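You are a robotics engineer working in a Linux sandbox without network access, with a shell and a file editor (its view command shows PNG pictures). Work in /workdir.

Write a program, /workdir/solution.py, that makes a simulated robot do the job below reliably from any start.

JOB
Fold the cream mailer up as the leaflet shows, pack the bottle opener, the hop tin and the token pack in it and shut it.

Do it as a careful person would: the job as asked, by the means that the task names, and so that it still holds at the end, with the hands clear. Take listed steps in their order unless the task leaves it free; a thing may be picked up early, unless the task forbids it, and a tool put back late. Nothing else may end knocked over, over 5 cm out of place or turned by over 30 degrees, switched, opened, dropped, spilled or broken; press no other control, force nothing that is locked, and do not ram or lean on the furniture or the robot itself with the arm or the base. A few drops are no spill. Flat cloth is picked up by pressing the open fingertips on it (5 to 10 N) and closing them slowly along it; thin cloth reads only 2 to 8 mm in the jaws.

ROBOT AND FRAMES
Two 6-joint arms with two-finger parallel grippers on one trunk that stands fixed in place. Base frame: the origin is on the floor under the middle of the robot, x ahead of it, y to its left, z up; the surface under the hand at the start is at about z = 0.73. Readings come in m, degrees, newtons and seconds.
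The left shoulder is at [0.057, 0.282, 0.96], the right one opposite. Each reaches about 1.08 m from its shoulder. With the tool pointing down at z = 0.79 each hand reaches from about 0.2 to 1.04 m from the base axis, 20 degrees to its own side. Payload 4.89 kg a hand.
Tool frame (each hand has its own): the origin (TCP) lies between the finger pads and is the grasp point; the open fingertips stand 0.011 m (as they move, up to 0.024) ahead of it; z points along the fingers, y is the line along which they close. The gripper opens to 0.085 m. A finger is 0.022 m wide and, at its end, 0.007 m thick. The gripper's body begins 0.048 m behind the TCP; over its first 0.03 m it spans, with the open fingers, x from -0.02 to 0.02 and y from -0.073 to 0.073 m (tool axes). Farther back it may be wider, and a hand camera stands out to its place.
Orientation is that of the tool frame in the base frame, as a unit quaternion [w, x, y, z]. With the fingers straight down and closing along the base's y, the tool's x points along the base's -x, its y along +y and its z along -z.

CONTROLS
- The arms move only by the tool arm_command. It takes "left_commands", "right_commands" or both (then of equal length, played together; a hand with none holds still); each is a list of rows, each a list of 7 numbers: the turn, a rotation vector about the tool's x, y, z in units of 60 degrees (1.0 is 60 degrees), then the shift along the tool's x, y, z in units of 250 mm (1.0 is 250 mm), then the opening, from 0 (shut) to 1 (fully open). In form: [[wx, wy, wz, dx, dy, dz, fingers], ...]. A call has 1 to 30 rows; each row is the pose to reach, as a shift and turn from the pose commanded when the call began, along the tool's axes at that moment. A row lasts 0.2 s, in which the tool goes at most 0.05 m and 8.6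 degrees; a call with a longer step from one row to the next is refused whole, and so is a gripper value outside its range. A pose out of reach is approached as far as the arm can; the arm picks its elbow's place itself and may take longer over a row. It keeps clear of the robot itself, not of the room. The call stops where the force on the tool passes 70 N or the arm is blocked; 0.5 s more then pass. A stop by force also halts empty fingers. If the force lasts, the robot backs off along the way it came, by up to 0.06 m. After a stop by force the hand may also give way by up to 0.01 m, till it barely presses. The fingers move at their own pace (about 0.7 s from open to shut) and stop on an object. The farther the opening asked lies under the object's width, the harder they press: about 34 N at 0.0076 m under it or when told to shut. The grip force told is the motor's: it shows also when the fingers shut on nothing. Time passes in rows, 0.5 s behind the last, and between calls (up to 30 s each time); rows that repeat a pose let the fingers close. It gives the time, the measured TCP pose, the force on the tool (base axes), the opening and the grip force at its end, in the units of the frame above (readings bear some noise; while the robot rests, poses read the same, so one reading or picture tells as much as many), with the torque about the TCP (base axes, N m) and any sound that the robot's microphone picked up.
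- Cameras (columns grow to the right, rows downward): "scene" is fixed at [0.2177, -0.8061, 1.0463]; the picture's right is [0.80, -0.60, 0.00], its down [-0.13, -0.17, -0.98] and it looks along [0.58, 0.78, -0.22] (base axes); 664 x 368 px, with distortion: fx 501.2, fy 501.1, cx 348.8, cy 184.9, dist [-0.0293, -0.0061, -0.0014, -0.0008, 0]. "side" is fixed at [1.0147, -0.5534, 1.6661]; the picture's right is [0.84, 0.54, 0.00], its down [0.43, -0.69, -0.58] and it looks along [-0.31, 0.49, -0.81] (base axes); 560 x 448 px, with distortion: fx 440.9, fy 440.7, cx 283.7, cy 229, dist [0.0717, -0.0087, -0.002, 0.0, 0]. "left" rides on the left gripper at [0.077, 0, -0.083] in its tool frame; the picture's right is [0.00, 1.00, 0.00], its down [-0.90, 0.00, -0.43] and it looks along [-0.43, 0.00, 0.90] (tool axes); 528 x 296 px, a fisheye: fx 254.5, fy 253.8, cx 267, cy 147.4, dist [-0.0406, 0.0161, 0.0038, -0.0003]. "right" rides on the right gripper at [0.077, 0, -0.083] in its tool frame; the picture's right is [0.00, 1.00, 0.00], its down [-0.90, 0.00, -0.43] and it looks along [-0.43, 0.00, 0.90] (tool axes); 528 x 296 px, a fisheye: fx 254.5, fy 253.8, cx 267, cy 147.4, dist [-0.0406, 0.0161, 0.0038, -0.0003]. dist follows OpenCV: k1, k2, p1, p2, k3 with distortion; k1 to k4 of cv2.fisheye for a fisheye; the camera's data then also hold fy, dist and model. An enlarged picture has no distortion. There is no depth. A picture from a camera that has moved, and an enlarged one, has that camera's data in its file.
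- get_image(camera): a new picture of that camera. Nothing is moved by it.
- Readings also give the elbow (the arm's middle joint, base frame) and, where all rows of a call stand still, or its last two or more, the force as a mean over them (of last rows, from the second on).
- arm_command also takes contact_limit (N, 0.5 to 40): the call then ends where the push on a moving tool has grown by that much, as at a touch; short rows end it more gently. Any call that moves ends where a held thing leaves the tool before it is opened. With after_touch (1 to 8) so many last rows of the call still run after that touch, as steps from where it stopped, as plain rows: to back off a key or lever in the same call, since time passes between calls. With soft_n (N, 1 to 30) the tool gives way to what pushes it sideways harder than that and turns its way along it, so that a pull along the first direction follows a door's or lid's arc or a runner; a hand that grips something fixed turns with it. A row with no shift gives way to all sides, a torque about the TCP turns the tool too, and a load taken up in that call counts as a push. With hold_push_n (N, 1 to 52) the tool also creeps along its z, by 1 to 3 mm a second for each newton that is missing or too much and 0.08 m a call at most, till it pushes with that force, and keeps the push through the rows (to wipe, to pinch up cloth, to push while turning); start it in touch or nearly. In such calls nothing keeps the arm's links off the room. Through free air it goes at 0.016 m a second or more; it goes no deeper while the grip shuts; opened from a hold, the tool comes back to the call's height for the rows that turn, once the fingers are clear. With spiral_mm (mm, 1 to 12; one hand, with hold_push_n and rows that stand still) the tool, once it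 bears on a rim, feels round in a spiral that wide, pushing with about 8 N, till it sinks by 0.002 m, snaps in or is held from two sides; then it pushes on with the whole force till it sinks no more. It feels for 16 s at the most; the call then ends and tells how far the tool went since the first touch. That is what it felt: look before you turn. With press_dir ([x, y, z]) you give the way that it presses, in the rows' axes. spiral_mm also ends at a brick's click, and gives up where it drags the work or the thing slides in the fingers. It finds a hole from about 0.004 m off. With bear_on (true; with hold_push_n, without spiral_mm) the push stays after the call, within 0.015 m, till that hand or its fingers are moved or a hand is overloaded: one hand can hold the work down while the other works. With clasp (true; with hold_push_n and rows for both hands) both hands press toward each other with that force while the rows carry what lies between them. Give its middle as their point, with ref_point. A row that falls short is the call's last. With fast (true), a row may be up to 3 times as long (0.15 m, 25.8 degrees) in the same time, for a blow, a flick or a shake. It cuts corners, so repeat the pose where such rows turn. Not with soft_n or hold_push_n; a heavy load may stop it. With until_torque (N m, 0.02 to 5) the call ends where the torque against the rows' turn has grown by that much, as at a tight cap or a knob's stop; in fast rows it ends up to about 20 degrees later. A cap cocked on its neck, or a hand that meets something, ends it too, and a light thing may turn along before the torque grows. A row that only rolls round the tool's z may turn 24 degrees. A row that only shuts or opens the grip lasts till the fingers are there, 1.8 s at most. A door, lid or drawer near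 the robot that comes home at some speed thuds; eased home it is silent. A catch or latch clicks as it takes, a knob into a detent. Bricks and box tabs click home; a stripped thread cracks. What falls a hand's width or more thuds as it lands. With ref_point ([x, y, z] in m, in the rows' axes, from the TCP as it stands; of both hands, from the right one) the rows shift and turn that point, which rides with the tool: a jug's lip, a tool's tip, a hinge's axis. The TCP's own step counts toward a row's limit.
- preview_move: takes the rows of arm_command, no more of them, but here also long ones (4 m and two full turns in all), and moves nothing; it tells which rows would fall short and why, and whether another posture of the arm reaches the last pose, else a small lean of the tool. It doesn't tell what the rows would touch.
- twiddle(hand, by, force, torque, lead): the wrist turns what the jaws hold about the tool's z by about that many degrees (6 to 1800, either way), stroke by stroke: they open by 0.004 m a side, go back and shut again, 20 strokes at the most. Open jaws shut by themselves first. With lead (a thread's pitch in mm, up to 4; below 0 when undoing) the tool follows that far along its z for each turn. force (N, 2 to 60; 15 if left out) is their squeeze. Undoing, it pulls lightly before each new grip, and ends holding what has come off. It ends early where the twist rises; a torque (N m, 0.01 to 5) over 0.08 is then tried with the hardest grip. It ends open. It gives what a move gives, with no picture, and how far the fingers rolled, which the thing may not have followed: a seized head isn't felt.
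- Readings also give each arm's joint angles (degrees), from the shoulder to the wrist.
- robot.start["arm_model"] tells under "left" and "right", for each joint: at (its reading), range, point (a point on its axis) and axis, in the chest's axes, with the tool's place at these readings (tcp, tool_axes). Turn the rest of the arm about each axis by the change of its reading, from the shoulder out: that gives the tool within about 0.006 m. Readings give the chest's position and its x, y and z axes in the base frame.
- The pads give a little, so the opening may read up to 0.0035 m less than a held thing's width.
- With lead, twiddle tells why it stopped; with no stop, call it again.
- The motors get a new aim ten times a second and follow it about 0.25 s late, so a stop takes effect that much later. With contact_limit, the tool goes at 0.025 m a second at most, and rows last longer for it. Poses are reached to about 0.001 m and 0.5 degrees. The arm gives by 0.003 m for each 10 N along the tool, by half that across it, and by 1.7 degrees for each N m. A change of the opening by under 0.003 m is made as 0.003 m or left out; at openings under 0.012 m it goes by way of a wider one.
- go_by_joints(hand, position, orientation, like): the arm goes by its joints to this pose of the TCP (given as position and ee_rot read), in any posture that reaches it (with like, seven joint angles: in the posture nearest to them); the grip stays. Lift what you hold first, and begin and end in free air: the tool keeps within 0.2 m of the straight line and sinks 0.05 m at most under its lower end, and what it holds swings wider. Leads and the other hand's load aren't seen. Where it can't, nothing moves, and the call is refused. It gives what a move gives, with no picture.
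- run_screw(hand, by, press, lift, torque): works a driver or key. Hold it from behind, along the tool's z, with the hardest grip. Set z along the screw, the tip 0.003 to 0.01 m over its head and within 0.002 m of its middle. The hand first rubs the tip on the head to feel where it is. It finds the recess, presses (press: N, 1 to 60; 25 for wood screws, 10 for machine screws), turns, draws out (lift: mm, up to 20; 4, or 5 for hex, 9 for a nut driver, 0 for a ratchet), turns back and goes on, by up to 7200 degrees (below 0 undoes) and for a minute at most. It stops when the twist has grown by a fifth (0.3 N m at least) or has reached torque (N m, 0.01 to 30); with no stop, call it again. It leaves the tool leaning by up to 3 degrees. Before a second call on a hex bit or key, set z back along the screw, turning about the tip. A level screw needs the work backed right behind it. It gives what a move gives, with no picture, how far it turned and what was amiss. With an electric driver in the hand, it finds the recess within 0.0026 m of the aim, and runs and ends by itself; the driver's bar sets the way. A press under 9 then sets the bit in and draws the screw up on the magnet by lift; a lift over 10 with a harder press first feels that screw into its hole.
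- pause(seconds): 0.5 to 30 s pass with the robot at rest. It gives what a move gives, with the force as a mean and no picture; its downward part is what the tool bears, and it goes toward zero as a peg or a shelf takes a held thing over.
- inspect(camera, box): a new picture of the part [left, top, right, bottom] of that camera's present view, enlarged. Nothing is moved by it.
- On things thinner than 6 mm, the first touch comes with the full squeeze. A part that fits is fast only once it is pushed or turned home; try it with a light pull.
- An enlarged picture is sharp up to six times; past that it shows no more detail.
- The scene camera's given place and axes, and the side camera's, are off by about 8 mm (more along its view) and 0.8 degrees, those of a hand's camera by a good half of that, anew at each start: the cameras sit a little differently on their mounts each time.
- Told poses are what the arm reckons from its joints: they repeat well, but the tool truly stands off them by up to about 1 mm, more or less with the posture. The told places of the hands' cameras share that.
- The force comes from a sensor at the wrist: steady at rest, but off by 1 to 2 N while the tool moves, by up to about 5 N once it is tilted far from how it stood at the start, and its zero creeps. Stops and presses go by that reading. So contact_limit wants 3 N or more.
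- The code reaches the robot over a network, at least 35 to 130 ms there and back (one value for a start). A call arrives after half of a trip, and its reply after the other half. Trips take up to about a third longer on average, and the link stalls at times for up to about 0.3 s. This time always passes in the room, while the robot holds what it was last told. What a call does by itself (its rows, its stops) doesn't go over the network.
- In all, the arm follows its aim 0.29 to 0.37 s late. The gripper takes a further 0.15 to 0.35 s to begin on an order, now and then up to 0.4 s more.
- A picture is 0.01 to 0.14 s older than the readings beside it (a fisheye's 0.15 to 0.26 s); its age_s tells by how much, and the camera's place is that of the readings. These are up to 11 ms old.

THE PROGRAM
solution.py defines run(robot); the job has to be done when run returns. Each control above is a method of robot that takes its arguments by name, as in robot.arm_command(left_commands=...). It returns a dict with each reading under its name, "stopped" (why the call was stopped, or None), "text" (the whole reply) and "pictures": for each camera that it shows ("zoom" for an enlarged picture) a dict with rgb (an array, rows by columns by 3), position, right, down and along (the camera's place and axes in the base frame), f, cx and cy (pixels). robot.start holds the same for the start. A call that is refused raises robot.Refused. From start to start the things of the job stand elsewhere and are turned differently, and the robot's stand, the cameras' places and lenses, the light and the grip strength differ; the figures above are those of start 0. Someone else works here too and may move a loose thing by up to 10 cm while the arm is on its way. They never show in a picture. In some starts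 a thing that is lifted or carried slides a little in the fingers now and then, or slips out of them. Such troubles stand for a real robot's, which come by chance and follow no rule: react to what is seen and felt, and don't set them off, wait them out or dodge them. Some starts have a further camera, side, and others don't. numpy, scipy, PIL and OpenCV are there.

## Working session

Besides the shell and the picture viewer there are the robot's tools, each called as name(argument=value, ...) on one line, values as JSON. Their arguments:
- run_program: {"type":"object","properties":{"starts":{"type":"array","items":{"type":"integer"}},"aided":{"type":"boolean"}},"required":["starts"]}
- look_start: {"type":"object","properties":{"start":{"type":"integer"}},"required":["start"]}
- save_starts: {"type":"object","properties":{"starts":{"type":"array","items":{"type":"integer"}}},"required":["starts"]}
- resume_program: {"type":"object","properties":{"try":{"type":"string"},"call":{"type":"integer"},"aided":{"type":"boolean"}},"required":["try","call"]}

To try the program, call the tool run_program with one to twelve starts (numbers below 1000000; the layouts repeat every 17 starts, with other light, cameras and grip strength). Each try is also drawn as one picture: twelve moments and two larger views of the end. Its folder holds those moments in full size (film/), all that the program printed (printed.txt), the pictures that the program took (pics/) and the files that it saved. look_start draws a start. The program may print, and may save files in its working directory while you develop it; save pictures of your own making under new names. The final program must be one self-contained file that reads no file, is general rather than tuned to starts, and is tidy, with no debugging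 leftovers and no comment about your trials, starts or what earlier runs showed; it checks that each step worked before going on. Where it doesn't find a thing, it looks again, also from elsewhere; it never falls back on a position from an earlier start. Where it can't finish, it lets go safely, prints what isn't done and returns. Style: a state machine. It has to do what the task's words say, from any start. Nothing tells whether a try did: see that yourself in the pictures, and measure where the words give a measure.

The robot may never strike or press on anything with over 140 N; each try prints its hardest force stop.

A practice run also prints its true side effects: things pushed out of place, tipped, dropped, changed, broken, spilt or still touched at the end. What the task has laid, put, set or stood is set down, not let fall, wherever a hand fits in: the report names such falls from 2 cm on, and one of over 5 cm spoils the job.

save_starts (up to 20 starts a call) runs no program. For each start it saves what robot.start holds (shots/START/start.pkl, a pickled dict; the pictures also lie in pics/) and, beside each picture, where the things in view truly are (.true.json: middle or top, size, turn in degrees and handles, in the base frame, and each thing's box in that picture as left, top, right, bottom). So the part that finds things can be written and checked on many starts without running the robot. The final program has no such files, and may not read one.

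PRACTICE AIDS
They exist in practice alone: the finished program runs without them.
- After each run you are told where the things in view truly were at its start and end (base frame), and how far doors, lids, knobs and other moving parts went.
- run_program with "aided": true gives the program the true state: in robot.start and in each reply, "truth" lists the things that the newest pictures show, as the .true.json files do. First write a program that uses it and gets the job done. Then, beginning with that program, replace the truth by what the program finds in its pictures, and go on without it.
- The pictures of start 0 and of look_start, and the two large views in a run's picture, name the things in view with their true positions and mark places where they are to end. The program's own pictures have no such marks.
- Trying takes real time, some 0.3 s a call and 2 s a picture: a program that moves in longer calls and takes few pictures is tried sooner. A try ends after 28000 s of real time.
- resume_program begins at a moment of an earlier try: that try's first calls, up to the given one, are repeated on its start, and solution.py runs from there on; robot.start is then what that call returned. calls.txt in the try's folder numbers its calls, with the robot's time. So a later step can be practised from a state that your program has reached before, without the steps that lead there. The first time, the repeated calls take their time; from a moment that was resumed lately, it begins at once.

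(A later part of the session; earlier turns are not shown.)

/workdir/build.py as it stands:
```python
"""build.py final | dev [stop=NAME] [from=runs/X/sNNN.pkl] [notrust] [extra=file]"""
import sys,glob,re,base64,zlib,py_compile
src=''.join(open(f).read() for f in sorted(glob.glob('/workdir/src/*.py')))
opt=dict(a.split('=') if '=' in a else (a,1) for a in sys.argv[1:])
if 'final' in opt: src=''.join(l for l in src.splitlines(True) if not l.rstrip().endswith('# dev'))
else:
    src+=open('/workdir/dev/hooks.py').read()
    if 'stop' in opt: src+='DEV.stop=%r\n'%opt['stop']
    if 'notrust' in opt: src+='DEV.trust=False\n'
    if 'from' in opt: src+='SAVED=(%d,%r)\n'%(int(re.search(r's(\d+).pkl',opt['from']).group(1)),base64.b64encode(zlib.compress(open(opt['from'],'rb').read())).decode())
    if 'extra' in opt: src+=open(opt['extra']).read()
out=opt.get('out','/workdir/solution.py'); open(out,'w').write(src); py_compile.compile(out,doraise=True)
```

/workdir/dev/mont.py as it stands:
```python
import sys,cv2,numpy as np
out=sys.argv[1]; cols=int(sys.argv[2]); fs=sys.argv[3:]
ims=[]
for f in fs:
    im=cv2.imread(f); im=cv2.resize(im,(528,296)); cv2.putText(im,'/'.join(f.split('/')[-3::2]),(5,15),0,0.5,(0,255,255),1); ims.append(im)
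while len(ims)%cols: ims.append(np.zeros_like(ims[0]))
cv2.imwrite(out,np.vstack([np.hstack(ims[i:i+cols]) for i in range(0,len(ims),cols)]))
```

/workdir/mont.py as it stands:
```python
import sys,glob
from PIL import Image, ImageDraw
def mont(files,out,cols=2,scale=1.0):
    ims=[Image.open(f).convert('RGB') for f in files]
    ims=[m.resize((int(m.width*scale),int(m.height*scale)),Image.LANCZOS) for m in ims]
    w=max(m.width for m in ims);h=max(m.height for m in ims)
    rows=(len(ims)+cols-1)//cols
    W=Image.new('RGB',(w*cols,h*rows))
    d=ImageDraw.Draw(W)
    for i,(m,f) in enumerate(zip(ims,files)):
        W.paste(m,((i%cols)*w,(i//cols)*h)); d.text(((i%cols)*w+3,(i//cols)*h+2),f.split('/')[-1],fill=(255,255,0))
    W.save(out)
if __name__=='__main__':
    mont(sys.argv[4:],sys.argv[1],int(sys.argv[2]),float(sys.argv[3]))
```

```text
truly, at the end (base frame, m): cream mailer middle [0.551, -0.062, 0.731], turned -90.0 degrees; bottle opener middle [0.588, -0.062, 0.742], turned -90.0 degrees; cream mailer inside top [0.555, -0.061, 0.733], turned -90.0 degrees; hop tin middle [0.535, -0.002, 0.742], turned 100.0 degrees; cream mailer left wall top middle [0.55, 0.039, 0.795], turned to 90.4 degrees (shut 90.0, open 0.0); cream mailer right wall top middle [0.551, -0.162, 0.795], turned to 89.7 degrees (shut 90.0, open 0.0); cream mailer left front ear middle [0.516, 0.038, 0.762], turned to 89.5 degrees (shut 90.0, open 0.0); cream mailer right front ear middle [0.517, -0.162, 0.762], turned to 89.5 degrees (shut 90.0, open 0.0); cream mailer left lid wing middle [0.55, 0.03, 0.769], turned to 90.4 degrees (shut 90.0, open 0.0); cream mailer right lid wing middle [0.552, -0.152, 0.769], turned to 92.7 degrees (shut 90.0, open 0.0); cream mailer left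 outer wall middle [0.55, 0.042, 0.763], turned to 89.6 degrees (shut 90.0, open 0.0); cream mailer right outer wall middle [0.551, -0.165, 0.763], turned to 89.6 degrees (shut 90.0, open 0.0); cream mailer left inner wall middle [0.55, 0.035, 0.763], turned to 89.0 degrees (shut 90.0, open 0.0); cream mailer right inner wall middle [0.551, -0.158, 0.764], turned to 89.6 degrees (shut 90.0, open 0.0); cream mailer left back ear middle [0.583, 0.039, 0.761], turned to 89.6 degrees (shut 90.0, open 0.0); cream mailer right back ear middle [0.585, -0.161, 0.761], turned to 89.6 degrees (shut 90.0, open 0.0)
truly, parts that move: cream mailer tuck flap turns from 90 (shut) to 0 (open) degrees: -0 at the start, -0 to 116.2 on the way, 88.5 at the end; cream mailer lid turns from 90 (shut) to 0 (open) degrees: -0 at the start, -5.4 to 91.1 on the way, 91.1 at the end; cream mailer right lid wing turns from 90 (shut) to 0 (open) degrees: 0 at the start, 0 to 164.2 on the way, 92.7 at the end; cream mailer left lid wing turns from 90 (shut) to 0 (open) degrees: 0 at the start, 0 to 160.4 on the way, 90.4 at the end; cream mailer back wall turns from 90 (shut) to 0 (open) degrees: -0 at the start, -0.4 to 154.3 on the way, 91.2 at the end; cream mailer right back ear turns from 90 (shut) to 0 (open) degrees: 0 at the start, -52.8 to 144.4 on the way, 89.6 at the end; cream mailer left front ear turns from 90 (shut) to 0 (open) degrees: -0 at the start, -13.5 to 144.2 on the way, 89.5 at the end; cream mailer left inner wall turns from 90 (shut) to 0 (open) degrees: 0 at the start, 0 to 107.9 on the way, 89 at the end
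pack ['token pack']: stopped in row 1 (right hand): the held thing left the tool; the commanded pose is now the measured one
The mailer is folded, packed and shut.

start 504: the program ran to its end; ended at 590 s after 313 calls; force stops 0; side effects: none; picture: runs/062_start504/film.png
truly, at the start (base frame, m): cream mailer middle [0.746, -0.174, 0.731], turned 16.0 degrees; bottle opener middle [0.715, 0.293, 0.739], turned 65.0 degrees; cream mailer inside top [0.745, -0.17, 0.733], turned 16.0 degrees; hop tin middle [0.54, 0.29, 0.739], turned 137.0 degrees; token pack middle [0.814, -0.467, 0.739], turned -158.0 degrees; cream mailer left front ear middle [0.65, -0.298, 0.731], turned to -0.0 degrees (shut 90.0, open 0.0); cream mailer tuck flap middle [0.669, 0.087, 0.731], turned to -0.0 degrees (shut 90.0, open 0.0); cream mailer left inner wall middle [0.55, -0.232, 0.731], turned to 0.0 degrees (shut 90.0, open 0.0); cream mailer left wall top middle [0.583, -0.222, 0.731], turned to 0.0 degrees (shut 90.0, open 0.0); cream mailer left outer wall middle [0.617, -0.212, 0.731], turned to 0.0 degrees (shut 90.0, open 0.0); cream mailer front wall middle [0.772, -0.263, 0.731], turned to 0.0 degrees (shut 90.0, open 0.0); cream mailer right lid wing middle [0.804, 0.037, 0.731], turned to 0.0 degrees (shut 90.0, open 0.0); cream mailer left back ear middle [0.598, -0.122, 0.731], turned to 0.0 degrees (shut 90.0, open 0.0); leaflet middle [1.042, 0.34, 0.863], turned -88.0 degrees; cream mailer lid middle [0.694, 0.003, 0.731], turned to -0.0 degrees (shut 90.0, open 0.0); cream mailer back wall middle [0.72, -0.084, 0.731], turned to -0.0 degrees (shut 90.0, open 0.0)
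truly, at the end (base frame, m): cream mailer middle [0.626, 0.007, 0.731], turned -89.0 degrees; bottle opener middle [0.666, 0.011, 0.742], turned -89.0 degrees; cream mailer inside top [0.63, 0.007, 0.733], turned -89.0 degrees; hop tin middle [0.609, 0.066, 0.742], turned 136.0 degrees; token pack middle [0.609, -0.02, 0.742], turned -90.0 degrees; cream mailer left wall top middle [0.625, 0.107, 0.794], turned to 92.4 degrees (shut 90.0, open 0.0); cream mailer right wall top middle [0.627, -0.093, 0.795], turned to 86.6 degrees (shut 90.0, open 0.0); cream mailer left front ear middle [0.591, 0.107, 0.762], turned to 89.5 degrees (shut 90.0, open 0.0); cream mailer right front ear middle [0.593, -0.094, 0.762], turned to 89.5 degrees (shut 90.0, open 0.0); cream mailer left lid wing middle [0.625, 0.098, 0.769], turned to 92.2 degrees (shut 90.0, open 0.0); cream mailer right lid wing middle [0.627, -0.085, 0.769], turned to 91.1 degrees (shut 90.0, open 0.0); cream mailer left outer wall middle [0.625, 0.11, 0.763], turned to 89.6 degrees (shut 90.0, open 0.0); cream mailer right outer wall middle [0.627, -0.097, 0.763], turned to 89.6 degrees (shut 90.0, open 0.0); cream mailer right inner wall middle [0.627, -0.09, 0.764], turned to 92.8 degrees (shut 90.0, open 0.0); cream mailer left inner wall middle [0.625, 0.103, 0.763], turned to 86.9 degrees (shut 90.0, open 0.0); cream mailer left back ear middle [0.658, 0.107, 0.761], turned to 89.6 degrees (shut 90.0, open 0.0)
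truly, parts that move: cream mailer left front ear turns from 90 (shut) to 0 (open) degrees: -0 at the start, -13.9 to 144 on the way, 89.5 at the end; cream mailer tuck flap turns from 90 (shut) to 0 (open) degrees: -0 at the start, -0 to 114.8 on the way, 88.6 at the end; cream mailer left inner wall turns from 90 (shut) to 0 (open) degrees: 0 at the start, 0 to 109.2 on the way, 86.9 at the end; cream mailer left wall top turns from 90 (shut) to 0 (open) degrees: 0 at the start, -0.5 to 96.2 on the way, 92.4 at the end; cream mailer left outer wall turns from 90 (shut) to 0 (open) degrees: 0 at the start, -0.1 to 90.4 on the way, 89.6 at the end; cream mailer front wall turns from 90 (shut) to 0 (open) degrees: 0 at the start, 0 to 141.5 on the way, 89.2 at the end; cream mailer right lid wing turns from 90 (shut) to 0 (open) degrees: 0 at the start, 0 to 160.9 on the way, 91.1 at the end; cream mailer left back ear turns from 90 (shut) to 0 (open) degrees: 0 at the start, -46.3 to 144.1 on the way, 89.6 at the end
pack ['bottle opener']: the jaws missed it
The mailer is folded, packed and shut.

start 505: the program ran to its end; ended at 572 s after 299 calls; force stops 0; side effects: none; picture: runs/062_start505/film.png
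truly, at the start (base frame, m): cream mailer middle [0.582, -0.063, 0.731], turned 134.0 degrees; bottle opener middle [0.621, 0.235, 0.739], turned 9.0 degrees; cream mailer inside top [0.579, -0.066, 0.733], turned 134.0 degrees; hop tin middle [0.436, 0.278, 0.739], turned 13.0 degrees; token pack middle [0.678, -0.348, 0.739], turned -145.0 degrees; cream mailer right front ear middle [0.561, 0.092, 0.731], turned to -0.0 degrees (shut 90.0, open 0.0); cream mailer right inner wall middle [0.442, 0.085, 0.731], turned to 0.0 degrees (shut 90.0, open 0.0); cream mailer right wall top middle [0.465, 0.06, 0.731], turned to 0.0 degrees (shut 90.0, open 0.0); cream mailer right outer wall middle [0.489, 0.035, 0.731], turned to 0.0 degrees (shut 90.0, open 0.0); cream mailer left back ear middle [0.603, -0.219, 0.731], turned to 0.0 degrees (shut 90.0, open 0.0); cream mailer left lid wing middle [0.527, -0.274, 0.731], turned to 0.0 degrees (shut 90.0, open 0.0); cream mailer back wall middle [0.515, -0.127, 0.731], turned to -0.0 degrees (shut 90.0, open 0.0); cream mailer left outer wall middle [0.675, -0.161, 0.731], turned to 0.0 degrees (shut 90.0, open 0.0); cream mailer lid middle [0.448, -0.19, 0.731], turned to -0.0 degrees (shut 90.0, open 0.0); cream mailer front wall middle [0.649, 0.001, 0.731], turned to 0.0 degrees (shut 90.0, open 0.0); cream mailer left wall top middle [0.699, -0.186, 0.731], turned to 0.0 degrees (shut 90.0, open 0.0)
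truly, at the end (base frame, m): cream mailer middle [0.555, -0.074, 0.731], turned -89.0 degrees; bottle opener middle [0.594, -0.07, 0.742], turned -90.0 degrees; cream mailer inside top [0.559, -0.074, 0.733], turned -89.0 degrees; hop tin middle [0.537, -0.015, 0.742], turned 11.0 degrees; token pack middle [0.538, -0.102, 0.742], turned -89.0 degrees; cream mailer left wall top middle [0.554, 0.026, 0.795], turned to 86.6 degrees (shut 90.0, open 0.0); cream mailer right wall top middle [0.556, -0.175, 0.794], turned to 90.4 degrees (shut 90.0, open 0.0); cream mailer right front ear middle [0.522, -0.175, 0.762], turned to 89.5 degrees (shut 90.0, open 0.0); cream mailer left front ear middle [0.519, 0.025, 0.762], turned to 89.5 degrees (shut 90.0, open 0.0); cream mailer right lid wing middle [0.556, -0.166, 0.769], turned to 91.6 degrees (shut 90.0, open 0.0); cream mailer left lid wing middle [0.554, 0.017, 0.769], turned to 90.6 degrees (shut 90.0, open 0.0); cream mailer right outer wall middle [0.556, -0.178, 0.763], turned to 89.6 degrees (shut 90.0, open 0.0); cream mailer left outer wall middle [0.554, 0.029, 0.763], turned to 89.6 degrees (shut 90.0, open 0.0); cream mailer left inner wall middle [0.554, 0.022, 0.764], turned to 92.7 degrees (shut 90.0, open 0.0); cream mailer right inner wall middle [0.556, -0.171, 0.763], turned to 88.9 degrees (shut 90.0, open 0.0); cream mailer left back ear middle [0.587, 0.026, 0.761], turned to 89.6 degrees (shut 90.0, open 0.0)
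truly, parts that move: cream mailer right front ear turns from 90 (shut) to 0 (open) degrees: -0 at the start, -11.9 to 144.6 on the way, 89.5 at the end; cream mailer right inner wall turns from 90 (shut) to 0 (open) degrees: 0 at the start, 0 to 103.7 on the way, 88.9 at the end; cream mailer right wall top turns from 90 (shut) to 0 (open) degrees: 0 at the start, 0 to 99.5 on the way, 90.4 at the end; cream mailer right outer wall turns from 90 (shut) to 0 (open) degrees: 0 at the start, 0 to 90.4 on the way, 89.6 at the end; cream mailer left back ear turns from 90 (shut) to 0 (open) degrees: 0 at the start, -54.9 to 147 on the way, 89.6 at the end; cream mailer left lid wing turns from 90 (shut) to 0 (open) degrees: 0 at the start, 0 to 160.6 on the way, 90.6 at the end; cream mailer back wall turns from 90 (shut) to 0 (open) degrees: -0 at the start, -0.4 to 154.9 on the way, 91.2 at the end; cream mailer left outer wall turns from 90 (shut) to 0 (open) degrees: 0 at the start, -0.1 to 90.4 on the way, 89.6 at the end
The mailer is folded, packed and shut.

start 506: the program ran to its end; ended at 527 s after 277 calls; force stops 0; side effects: none; picture: runs/062_start506/film.png
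truly, at the start (base frame, m): cream mailer middle [0.636, -0.07, 0.731], turned -73.0 degrees; bottle opener middle [0.554, 0.347, 0.739], turned 25.0 degrees; cream mailer inside top [0.64, -0.069, 0.733], turned -73.0 degrees; hop tin middle [0.781, 0.19, 0.739], turned -6.0 degrees; token pack middle [0.689, -0.385, 0.739], turned -135.0 degrees; cream mailer right outer wall middle [0.675, -0.199, 0.731], turned to 0.0 degrees (shut 90.0, open 0.0); cream mailer right wall top middle [0.685, -0.233, 0.731], turned to 0.0 degrees (shut 90.0, open 0.0); cream mailer right front ear middle [0.585, -0.218, 0.731], turned to -0.0 degrees (shut 90.0, open 0.0); cream mailer right inner wall middle [0.694, -0.266, 0.731], turned to 0.0 degrees (shut 90.0, open 0.0); cream mailer right back ear middle [0.76, -0.166, 0.731], turned to 0.0 degrees (shut 90.0, open 0.0); cream mailer front wall middle [0.547, -0.096, 0.731], turned to 0.0 degrees (shut 90.0, open 0.0); cream mailer left inner wall middle [0.578, 0.126, 0.731], turned to 0.0 degrees (shut 90.0, open 0.0); cream mailer back wall middle [0.726, -0.043, 0.731], turned to -0.0 degrees (shut 90.0, open 0.0); cream mailer left wall top middle [0.588, 0.093, 0.731], turned to 0.0 degrees (shut 90.0, open 0.0); cream mailer right lid wing middle [0.847, -0.128, 0.731], turned to 0.0 degrees (shut 90.0, open 0.0); cream mailer left outer wall middle [0.598, 0.059, 0.731], turned to 0.0 degrees (shut 90.0, open 0.0)
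truly, at the end (base frame, m): cream mailer middle [0.558, 0.004, 0.731], turned -88.0 degrees; bottle opener middle [0.595, 0.005, 0.742], turned -89.0 degrees; cream mailer inside top [0.562, 0.004, 0.733], turned -88.0 degrees; hop tin middle [0.54, 0.063, 0.742], turned -6.0 degrees; token pack middle [0.539, -0.023, 0.742], turned -89.0 degrees; cream mailer left wall top middle [0.555, 0.104, 0.795], turned to 87.4 degrees (shut 90.0, open 0.0); cream mailer right wall top middle [0.561, -0.096, 0.794], turned to 93.6 degrees (shut 90.0, open 0.0); cream mailer left front ear middle [0.521, 0.103, 0.762], turned to 89.5 degrees (shut 90.0, open 0.0); cream mailer right front ear middle [0.527, -0.097, 0.762], turned to 89.5 degrees (shut 90.0, open 0.0); cream mailer left lid wing middle [0.556, 0.096, 0.769], turned to 90.4 degrees (shut 90.0, open 0.0); cream mailer left outer wall middle [0.555, 0.107, 0.763], turned to 89.6 degrees (shut 90.0, open 0.0); cream mailer right lid wing middle [0.562, -0.088, 0.769], turned to 91.4 degrees (shut 90.0, open 0.0); cream mailer left inner wall middle [0.555, 0.1, 0.764], turned to 91.9 degrees (shut 90.0, open 0.0); cream mailer right outer wall middle [0.562, -0.1, 0.763], turned to 89.6 degrees (shut 90.0, open 0.0); cream mailer right inner wall middle [0.561, -0.092, 0.763], turned to 85.7 degrees (shut 90.0, open 0.0); cream mailer left back ear middle [0.589, 0.105, 0.761], turned to 89.6 degrees (shut 90.0, open 0.0)
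truly, parts that move: cream mailer right outer wall turns from 90 (shut) to 0 (open) degrees: 0 at the start, 0 to 90.4 on the way, 89.6 at the end; cream mailer right wall top turns from 90 (shut) to 0 (open) degrees: 0 at the start, 0 to 99.5 on the way, 93.6 at the end; cream mailer right front ear turns from 90 (shut) to 0 (open) degrees: -0 at the start, -8.5 to 145.8 on the way, 89.5 at the end; cream mailer right inner wall turns from 90 (shut) to 0 (open) degrees: 0 at the start, -0.1 to 99.2 on the way, 85.7 at the end; cream mailer right back ear turns from 90 (shut) to 0 (open) degrees: 0 at the start, -49.7 to 143.3 on the way, 89.5 at the end; cream mailer front wall turns from 90 (shut) to 0 (open) degrees: 0 at the start, 0 to 138.9 on the way, 89.3 at the end; cream mailer left inner wall turns from 90 (shut) to 0 (open) degrees: 0 at the start, 0 to 109.1 on the way, 91.9 at the end; cream mailer back wall turns from 90 (shut) to 0 (open) degrees: -0 at the start, -0.4 to 153.5 on the way, 91.1 at the end
The mailer is folded, packed and shut.

start 507: the program ran to its end; ended at 680 s after 366 calls; force stops 0; side effects: none; picture: runs/062_start507/film.png
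truly, at the start (base frame, m): cream mailer middle [0.745, 0.015, 0.731], turned -128.0 degrees; bottle opener middle [0.691, 0.363, 0.739], turned 135.0 degrees; cream mailer inside top [0.748, 0.013, 0.733], turned -128.0 degrees; hop tin middle [0.604, 0.194, 0.739], turned -126.0 degrees; token pack middle [0.815, -0.507, 0.739], turned -147.0 degrees; cream mailer right inner wall middle [0.62, -0.146, 0.731], turned to 0.0 degrees (shut 90.0, open 0.0); cream mailer right wall top middle [0.641, -0.119, 0.731], turned to 0.0 degrees (shut 90.0, open 0.0); cream mailer right back ear middle [0.74, -0.141, 0.731], turned to 0.0 degrees (shut 90.0, open 0.0); cream mailer right outer wall middle [0.663, -0.092, 0.731], turned to 0.0 degrees (shut 90.0, open 0.0); cream mailer right lid wing middle [0.822, -0.189, 0.731], turned to 0.0 degrees (shut 90.0, open 0.0); cream mailer right front ear middle [0.595, -0.03, 0.731], turned to -0.0 degrees (shut 90.0, open 0.0); cream mailer left front ear middle [0.75, 0.172, 0.731], turned to -0.0 degrees (shut 90.0, open 0.0); cream mailer back wall middle [0.819, -0.041, 0.731], turned to -0.0 degrees (shut 90.0, open 0.0); cream mailer left inner wall middle [0.869, 0.177, 0.731], turned to 0.0 degrees (shut 90.0, open 0.0); cream mailer left wall top middle [0.849, 0.15, 0.731], turned to 0.0 degrees (shut 90.0, open 0.0); cream mailer lid middle [0.891, -0.097, 0.731], turned to -0.0 degrees (shut 90.0, open 0.0)
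truly, at the end (base frame, m): cream mailer middle [0.622, -0.098, 0.731], turned -82.0 degrees; bottle opener middle [0.662, -0.092, 0.742], turned -81.0 degrees; cream mailer inside top [0.626, -0.097, 0.733], turned -82.0 degrees; hop tin middle [0.596, -0.041, 0.742], turned -120.0 degrees; token pack middle [0.607, -0.13, 0.742], turned -81.0 degrees; cream mailer tuck flap middle [0.557, -0.108, 0.854], turned to 50.6 degrees (shut 90.0, open 0.0); cream mailer left lid wing middle [0.606, -0.008, 0.809], turned to 90.2 degrees (shut 90.0, open 0.0); cream mailer right lid wing middle [0.632, -0.189, 0.809], turned to 91.4 degrees (shut 90.0, open 0.0); cream mailer left wall top middle [0.608, 0.001, 0.795], turned to 88.6 degrees (shut 90.0, open 0.0); cream mailer right wall top middle [0.636, -0.197, 0.794], turned to 92.1 degrees (shut 90.0, open 0.0); cream mailer right front ear middle [0.603, -0.202, 0.761], turned to 89.6 degrees (shut 90.0, open 0.0); cream mailer left front ear middle [0.575, -0.004, 0.761], turned to 89.6 degrees (shut 90.0, open 0.0); cream mailer lid middle [0.633, -0.097, 0.828], turned to 54.5 degrees (shut 90.0, open 0.0); cream mailer left outer wall middle [0.607, 0.004, 0.763], turned to 89.6 degrees (shut 90.0, open 0.0); cream mailer left inner wall middle [0.608, -0.003, 0.764], turned to 90.7 degrees (shut 90.0, open 0.0); cream mailer right outer wall middle [0.637, -0.201, 0.763], turned to 89.6 degrees (shut 90.0, open 0.0)
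truly, parts that move: cream mailer right inner wall turns from 90 (shut) to 0 (open) degrees: 0 at the start, 0 to 109.8 on the way, 86.8 at the end; cream mailer right wall top turns from 90 (shut) to 0 (open) degrees: 0 at the start, 0 to 99.5 on the way, 92.1 at the end; cream mailer right back ear turns from 90 (shut) to 0 (open) degrees: 0 at the start, -48 to 142.5 on the way, 89.5 at the end; cream mailer right outer wall turns from 90 (shut) to 0 (open) degrees: 0 at the start, 0 to 90.4 on the way, 89.6 at the end; cream mailer right lid wing turns from 90 (shut) to 0 (open) degrees: 0 at the start, 0 to 160.3 on the way, 91.4 at the end; cream mailer right front ear turns from 90 (shut) to 0 (open) degrees: -0 at the start, -13.1 to 144.7 on the way, 89.6 at the end; cream mailer left front ear turns from 90 (shut) to 0 (open) degrees: -0 at the start, -13.1 to 144.8 on the way, 89.6 at the end; cream mailer back wall turns from 90 (shut) to 0 (open) degrees: -0 at the start, -0.4 to 153 on the way, 91.2 at the end
pack ['bottle opener']: stopped in row 5 (left hand): the held thing left the tool; the commanded pose is now the measured one
pack ['token pack']: the jaws missed it
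shut_lid []: the lid meets something
Not done: shutting the lid

start 508: the program ran to its end; ended at 555 s after 277 calls; force stops 0; side effects: none; picture: runs/062_start508/film.png
truly, at the start (base frame, m): cream mailer middle [0.585, -0.022, 0.731], turned -99.0 degrees; bottle opener middle [0.768, 0.25, 0.739], turned 153.0 degrees; cream mailer inside top [0.589, -0.023, 0.733], turned -99.0 degrees; hop tin middle [0.787, 0.351, 0.739], turned -169.0 degrees; token pack middle [0.737, -0.346, 0.739], turned 63.0 degrees; cream mailer right wall top middle [0.557, -0.19, 0.731], turned to 0.0 degrees (shut 90.0, open 0.0); cream mailer right inner wall middle [0.552, -0.224, 0.731], turned to 0.0 degrees (shut 90.0, open 0.0); cream mailer right outer wall middle [0.563, -0.156, 0.731], turned to 0.0 degrees (shut 90.0, open 0.0); cream mailer right front ear middle [0.474, -0.133, 0.731], turned to -0.0 degrees (shut 90.0, open 0.0); cream mailer right back ear middle [0.655, -0.163, 0.731], turned to 0.0 degrees (shut 90.0, open 0.0); cream mailer front wall middle [0.494, -0.007, 0.731], turned to 0.0 degrees (shut 90.0, open 0.0); cream mailer left inner wall middle [0.619, 0.179, 0.731], turned to 0.0 degrees (shut 90.0, open 0.0); cream mailer back wall middle [0.677, -0.038, 0.731], turned to -0.0 degrees (shut 90.0, open 0.0); cream mailer right lid wing middle [0.749, -0.167, 0.731], turned to 0.0 degrees (shut 90.0, open 0.0); cream mailer left wall top middle [0.613, 0.145, 0.731], turned to 0.0 degrees (shut 90.0, open 0.0); cream mailer left outer wall middle [0.607, 0.111, 0.731], turned to 0.0 degrees (shut 90.0, open 0.0)
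truly, at the end (base frame, m): cream mailer middle [0.561, 0.003, 0.731], turned -89.0 degrees; bottle opener middle [0.599, 0.0, 0.742], turned -90.0 degrees; cream mailer inside top [0.565, 0.003, 0.733], turned -89.0 degrees; hop tin middle [0.542, 0.061, 0.742], turned -170.0 degrees; token pack middle [0.541, -0.024, 0.742], turned 91.0 degrees; cream mailer left wall top middle [0.56, 0.103, 0.795], turned to 89.0 degrees (shut 90.0, open 0.0); cream mailer right wall top middle [0.562, -0.097, 0.795], turned to 88.4 degrees (shut 90.0, open 0.0); cream mailer left front ear middle [0.525, 0.103, 0.762], turned to 89.5 degrees (shut 90.0, open 0.0); cream mailer right front ear middle [0.528, -0.097, 0.762], turned to 89.5 degrees (shut 90.0, open 0.0); cream mailer left lid wing middle [0.56, 0.094, 0.769], turned to 92.2 degrees (shut 90.0, open 0.0); cream mailer left outer wall middle [0.56, 0.107, 0.763], turned to 89.6 degrees (shut 90.0, open 0.0); cream mailer right lid wing middle [0.562, -0.089, 0.769], turned to 90.5 degrees (shut 90.0, open 0.0); cream mailer left inner wall middle [0.56, 0.099, 0.764], turned to 90.4 degrees (shut 90.0, open 0.0); cream mailer right outer wall middle [0.562, -0.1, 0.763], turned to 89.6 degrees (shut 90.0, open 0.0); cream mailer right inner wall middle [0.562, -0.093, 0.764], turned to 90.9 degrees (shut 90.0, open 0.0); cream mailer left back ear middle [0.593, 0.104, 0.761], turned to 89.6 degrees (shut 90.0, open 0.0)
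truly, parts that move: cream mailer right wall top turns from 90 (shut) to 0 (open) degrees: 0 at the start, 0 to 99.6 on the way, 88.4 at the end; cream mailer right inner wall turns from 90 (shut) to 0 (open) degrees: 0 at the start, 0 to 108.3 on the way, 90.9 at the end; cream mailer right outer wall turns from 90 (shut) to 0 (open) degrees: 0 at the start, 0 to 90.4 on the way, 89.6 at the end; cream mailer right front ear turns from 90 (shut) to 0 (open) degrees: -0 at the start, -12 to 143 on the way, 89.5 at the end; cream mailer right back ear turns from 90 (shut) to 0 (open) degrees: 0 at the start, -52.5 to 140.7 on the way, 89.5 at the end; cream mailer front wall turns from 90 (shut) to 0 (open) degrees: 0 at the start, 0 to 140.6 on the way, 89.2 at the end; cream mailer left inner wall turns from 90 (shut) to 0 (open) degrees: 0 at the start, 0 to 109.4 on the way, 90.4 at the end; cream mailer back wall turns from 90 (shut) to 0 (open) degrees: -0 at the start, -0.4 to 154.2 on the way, 91.1 at the end
The mailer is folded, packed and shut.

start 509: the program ran to its end; ended at 609 s after 319 calls; force stops 0; side effects: none; picture: runs/062_start509/film.png
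truly, at the start (base frame, m): cream mailer middle [0.673, 0.059, 0.731], turned -61.0 degrees; bottle opener middle [0.698, 0.429, 0.739], turned -13.0 degrees; cream mailer inside top [0.677, 0.061, 0.733], turned -61.0 degrees; hop tin middle [0.848, 0.42, 0.739], turned -122.0 degrees; token pack middle [0.704, -0.313, 0.739], turned 86.0 degrees; cream mailer right front ear middle [0.654, -0.097, 0.731], turned to -0.0 degrees (shut 90.0, open 0.0); cream mailer front wall middle [0.592, 0.014, 0.731], turned to 0.0 degrees (shut 90.0, open 0.0); cream mailer left inner wall middle [0.575, 0.238, 0.731], turned to 0.0 degrees (shut 90.0, open 0.0); cream mailer right outer wall middle [0.738, -0.059, 0.731], turned to 0.0 degrees (shut 90.0, open 0.0); cream mailer right wall top middle [0.755, -0.09, 0.731], turned to 0.0 degrees (shut 90.0, open 0.0); cream mailer left wall top middle [0.592, 0.208, 0.731], turned to 0.0 degrees (shut 90.0, open 0.0); cream mailer right inner wall middle [0.771, -0.12, 0.731], turned to 0.0 degrees (shut 90.0, open 0.0); cream mailer left outer wall middle [0.608, 0.177, 0.731], turned to 0.0 degrees (shut 90.0, open 0.0); cream mailer left back ear middle [0.692, 0.215, 0.731], turned to 0.0 degrees (shut 90.0, open 0.0); cream mailer left front ear middle [0.532, 0.127, 0.731], turned to -0.0 degrees (shut 90.0, open 0.0); cream mailer left lid wing middle [0.78, 0.249, 0.731], turned to 0.0 degrees (shut 90.0, open 0.0)
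truly, at the end (base frame, m): cream mailer middle [0.592, -0.051, 0.731], turned -87.0 degrees; bottle opener middle [0.632, -0.038, 0.742], turned -86.0 degrees; cream mailer inside top [0.596, -0.051, 0.733], turned -87.0 degrees; hop tin middle [0.569, 0.012, 0.742], turned -113.0 degrees; token pack middle [0.579, -0.072, 0.742], turned 94.0 degrees; cream mailer tuck flap middle [0.526, -0.055, 0.854], turned to 48.8 degrees (shut 90.0, open 0.0); cream mailer right lid wing middle [0.594, -0.143, 0.809], turned to 91.8 degrees (shut 90.0, open 0.0); cream mailer left lid wing middle [0.583, 0.041, 0.809], turned to 89.0 degrees (shut 90.0, open 0.0); cream mailer right wall top middle [0.598, -0.151, 0.795], turned to 85.7 degrees (shut 90.0, open 0.0); cream mailer lid middle [0.603, -0.051, 0.828], turned to 54.7 degrees (shut 90.0, open 0.0); cream mailer left wall top middle [0.586, 0.049, 0.795], turned to 83.8 degrees (shut 90.0, open 0.0); cream mailer right front ear middle [0.565, -0.153, 0.761], turned to 89.6 degrees (shut 90.0, open 0.0); cream mailer right inner wall middle [0.598, -0.148, 0.764], turned to 93.6 degrees (shut 90.0, open 0.0); cream mailer right outer wall middle [0.598, -0.155, 0.763], turned to 89.6 degrees (shut 90.0, open 0.0); cream mailer left front ear middle [0.553, 0.047, 0.761], turned to 89.6 degrees (shut 90.0, open 0.0); cream mailer left outer wall middle [0.586, 0.052, 0.763], turned to 89.6 degrees (shut 90.0, open 0.0)
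truly, parts that move: cream mailer right front ear turns from 90 (shut) to 0 (open) degrees: -0 at the start, -9.1 to 143.9 on the way, 89.6 at the end; cream mailer front wall turns from 90 (shut) to 0 (open) degrees: 0 at the start, 0 to 139.2 on the way, 91.1 at the end; cream mailer left inner wall turns from 90 (shut) to 0 (open) degrees: 0 at the start, 0 to 109.3 on the way, 95.5 at the end; cream mailer right outer wall turns from 90 (shut) to 0 (open) degrees: 0 at the start, 0 to 90.4 on the way, 89.6 at the end; cream mailer right wall top turns from 90 (shut) to 0 (open) degrees: 0 at the start, 0 to 99.5 on the way, 85.7 at the end; cream mailer left wall top turns from 90 (shut) to 0 (open) degrees: 0 at the start, -0.2 to 98.6 on the way, 83.8 at the end; cream mailer right inner wall turns from 90 (shut) to 0 (open) degrees: 0 at the start, 0 to 106.2 on the way, 93.6 at the end; cream mailer left outer wall turns from 90 (shut) to 0 (open) degrees: 0 at the start, -0.1 to 90.4 on the way, 89.6 at the end
pack ['token pack']: stopped in row 1 (right hand): the held thing left the tool; the commanded pose is now the measured one
look: the mailer is not where it was
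look: the mailer is not where it was
look: the mailer is not where it was
The mailer is folded, packed and shut.
```

View /workdir/runs/062_start509/film.png

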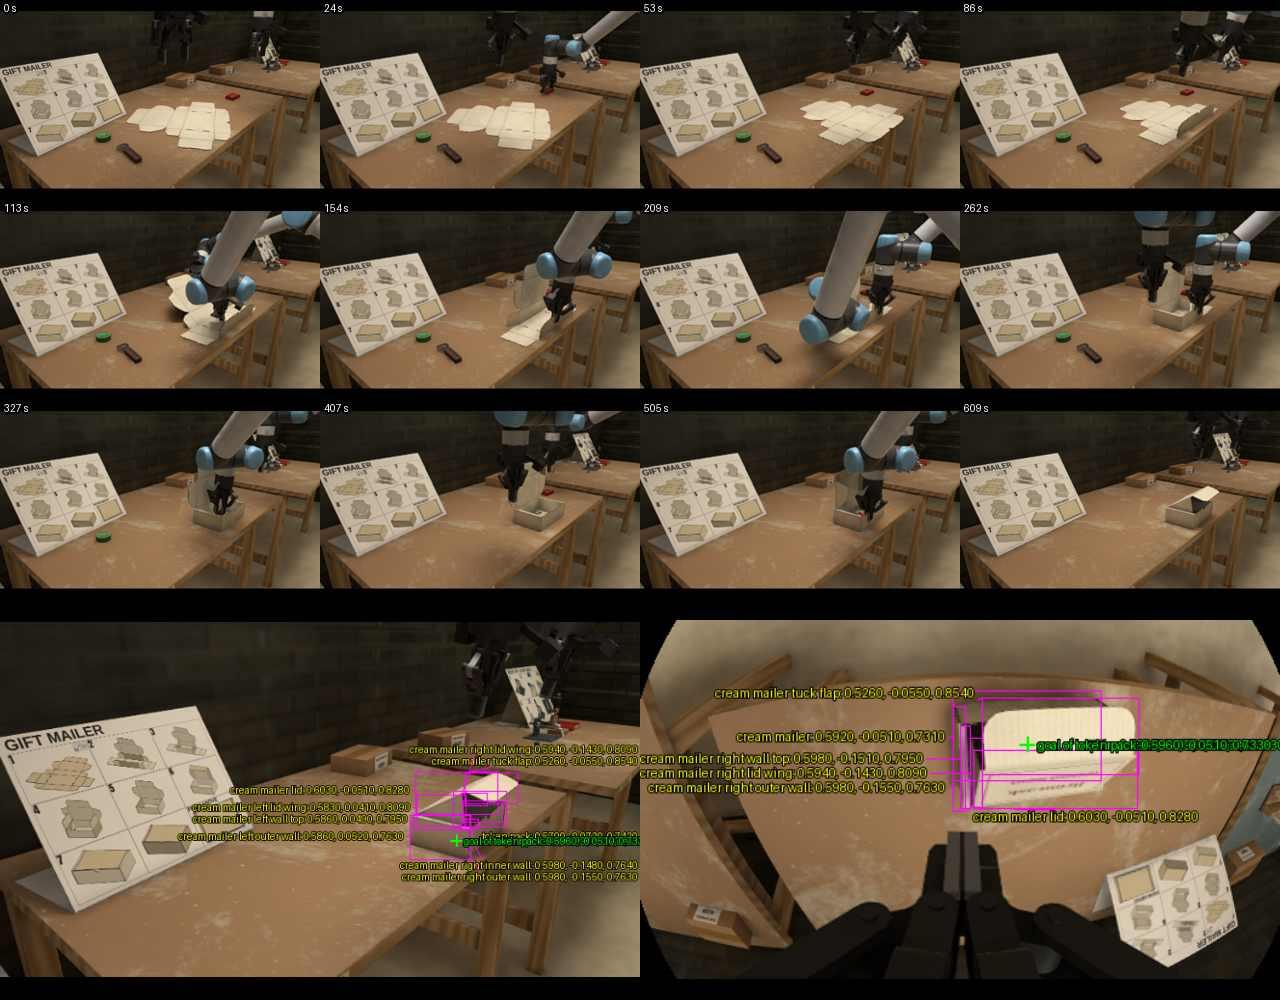

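```bash
cd /workdir; tail -75 runs/062_start509/calls.txt | tr '\n' ';' | cut -c1-2500; echo; ls runs/062_start509/pics | tail -24 | tr '\n' ' '; echo; ls runs/062_start507/pics | tail -24 | tr '\n' ' '; echo;  ls runs/062_start497/pics | tail -24 | tr '\n' ' '
```

```text
245 452.2 s arm_command;246 452.3 s get_image;247 452.4 s get_image;248 457.0 s arm_command;249 458.4 s arm_command;250 459.3 s arm_command;251 465.6 s arm_command;252 467.5 s arm_command;253 470.1 s pause;254 475.1 s arm_command;255 476.6 s arm_command;256 477.7 s arm_command;257 481.2 s arm_command;258 481.3 s get_image;259 481.4 s get_image;260 485.9 s arm_command;261 487.6 s arm_command;262 488.5 s arm_command;263 494.8 s arm_command;264 497.3 s arm_command;265 499.9 s pause;266 504.9 s arm_command;267 506.4 s arm_command;268 507.6 s arm_command;269 511.0 s arm_command;270 511.1 s get_image;271 511.2 s get_image;272 517.9 s arm_command;273 519.3 s arm_command;274 521.4 s arm_command;275 525.6 s arm_command;276 526.9 s arm_command;277 528.6 s arm_command;278 529.7 s arm_command;279 530.8 s arm_command;280 531.9 s arm_command;281 533.6 s arm_command;282 534.7 s arm_command;283 535.7 s arm_command;284 536.6 s arm_command;285 537.4 s arm_command;286 538.3 s arm_command;287 539.2 s arm_command;288 540.1 s arm_command;289 544.9 s arm_command;290 548.5 s pause;291 552.4 s arm_command;292 554.2 s arm_command;293 554.3 s get_image;294 554.4 s get_image;295 561.2 s arm_command;296 563.5 s arm_command;297 568.4 s arm_command;298 572.0 s pause;299 575.9 s arm_command;300 577.8 s arm_command;301 577.8 s get_image;302 577.9 s get_image;303 580.8 s arm_command;304 580.9 s get_image;305 581.0 s get_image;306 583.8 s arm_command;307 583.9 s get_image;308 584.0 s get_image;309 589.9 s arm_command;310 591.4 s arm_command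;311 596.3 s arm_command;312 599.9 s pause;313 603.7 s arm_command;314 605.6 s arm_command;315 605.7 s get_image;316 605.8 s get_image;317 608.7 s arm_command;318 608.9 s get_image;319 608.9 s get_image;

335_left.json 335_left.png 336_right.json 336_right.png 344_left.json 344_left.png 345_right.json 345_right.png 347_left.json 347_left.png 348_right.json 348_right.png 350_left.json 350_left.png 351_right.json 351_right.png 359_left.json 359_left.png 360_right.json 360_right.png 362_left.json 362_left.png 363_right.json 363_right.png 
325_left.json 325_left.png 326_right.json 326_right.png 338_left.json 338_left.png 339_right.json 339_right.png 351_left.json 351_left.png 352_right.json 352_right.png 374_left.json 374_left.png 375_right.json 375_right.png 388_left.json 388_left.png 389_right.json 389_right.png 411_left.json 411_left.png 412_right.json 412_right.png 
119_left.json 119_left.png 120_right.json 120_right.png 138_left.json 138_left.png 139_right.json 139_right.png 157_left.json 157_left.png 158_right.json 158_right.png 186_left.json 186_left.png 187_right.json 187_right.png 215_left.json 215_left.png 216_right.json 216_right.png 243_left.json 243_left.png 244_right.json 244_right.png 
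```

```bash
cd /workdir; ls runs/062_start509/pics/*.png | tail -16 | xargs -n1 basename | tr '\n' ' '; p=runs/062_start509/pics; q=runs/062_start507/pics; f=$(ls $p/*.png | tail -14 | head -4); g=$(ls $q/*.png | tail -8 | head -4); echo $f $g; python3 dev/mont.py m.png 2 $f $g; tail -60 runs/062_start507/calls.txt | tr '\n' ';' | cut -c1-1800
```

```text
298_left.png 299_right.png 311_left.png 312_right.png 335_left.png 336_right.png 344_left.png 345_right.png 347_left.png 348_right.png 350_left.png 351_right.png 359_left.png 360_right.png 362_left.png 363_right.png runs/062_start509/pics/311_left.png runs/062_start509/pics/312_right.png runs/062_start509/pics/335_left.png runs/062_start509/pics/336_right.png runs/062_start507/pics/351_left.png runs/062_start507/pics/352_right.png runs/062_start507/pics/374_left.png runs/062_start507/pics/375_right.png
307 565.6 s arm_command;308 565.7 s get_image;309 565.7 s get_image;310 572.5 s arm_command;311 574.0 s arm_command;312 576.0 s arm_command;313 580.3 s arm_command;314 581.6 s arm_command;315 582.7 s arm_command;316 584.4 s arm_command;317 586.1 s arm_command;318 587.2 s arm_command;319 589.0 s arm_command;320 590.0 s arm_command;321 590.9 s arm_command;322 591.8 s arm_command;323 592.7 s arm_command;324 593.6 s arm_command;325 594.6 s arm_command;326 599.3 s arm_command;327 602.8 s pause;328 606.7 s arm_command;329 608.6 s arm_command;330 608.6 s get_image;331 608.7 s get_image;332 615.8 s arm_command;333 617.2 s arm_command;334 619.3 s arm_command;335 623.6 s arm_command;336 624.9 s arm_command;337 626.6 s arm_command;338 627.7 s arm_command;339 629.6 s arm_command;340 630.9 s arm_command;341 632.8 s arm_command;342 636.2 s arm_command;343 636.3 s get_image;344 636.4 s get_image;345 642.3 s arm_command;346 643.8 s arm_command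;347 645.8 s arm_command;348 650.1 s arm_command;349 651.4 s arm_command;350 653.1 s arm_command;351 654.8 s arm_command;352 656.8 s arm_command;353 657.9 s arm_command;354 659.8 s arm_command;355 661.5 s arm_command;356 662.4 s arm_command;357 663.3 s arm_command;358 664.2 s arm_command;359 665.0 s arm_command;360 665.9 s arm_command;361 670.6 s arm_command;362 674.2 s pause;363 678.1 s arm_command;364 680.0 s arm_command;365 680.0 s get_image;366 680.1 s get_image;
```

View /workdir/m.png

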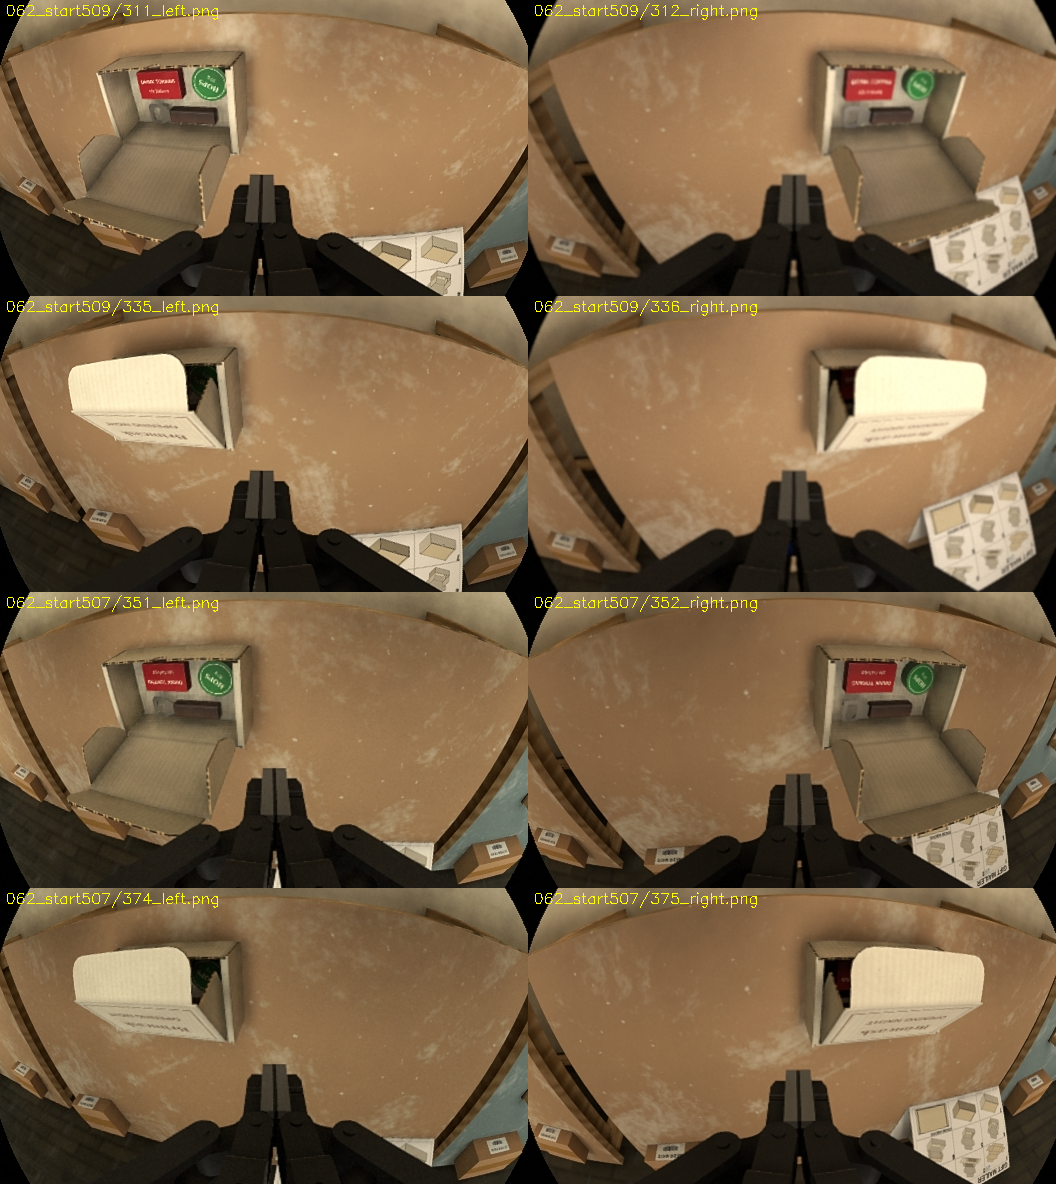

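View /workdir/runs/062_start497/film.png

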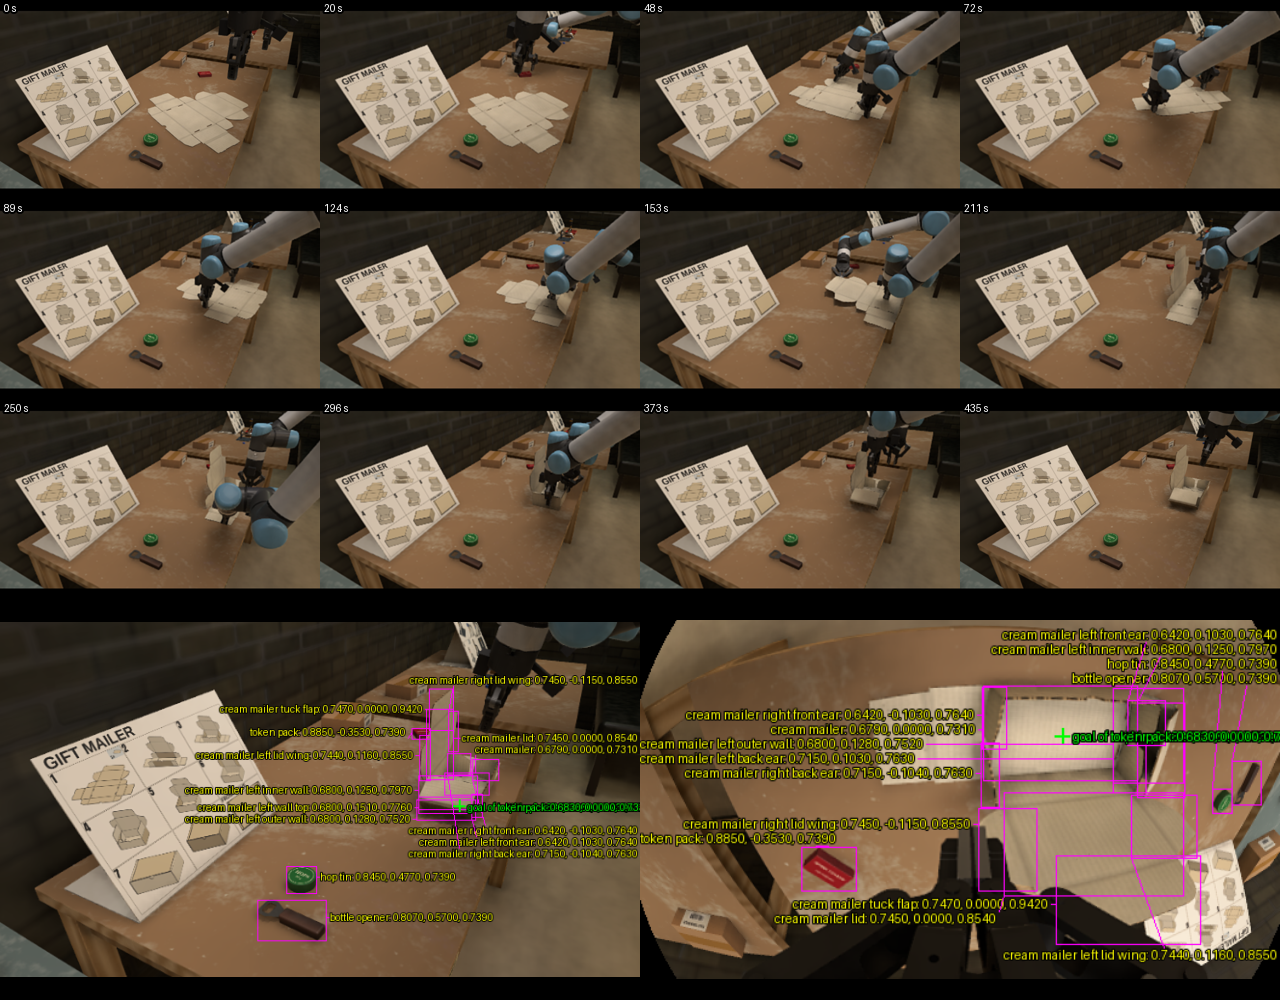

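```bash
cd /workdir; python3 build.py dev notrust && echo ok
```

```text
ok
```

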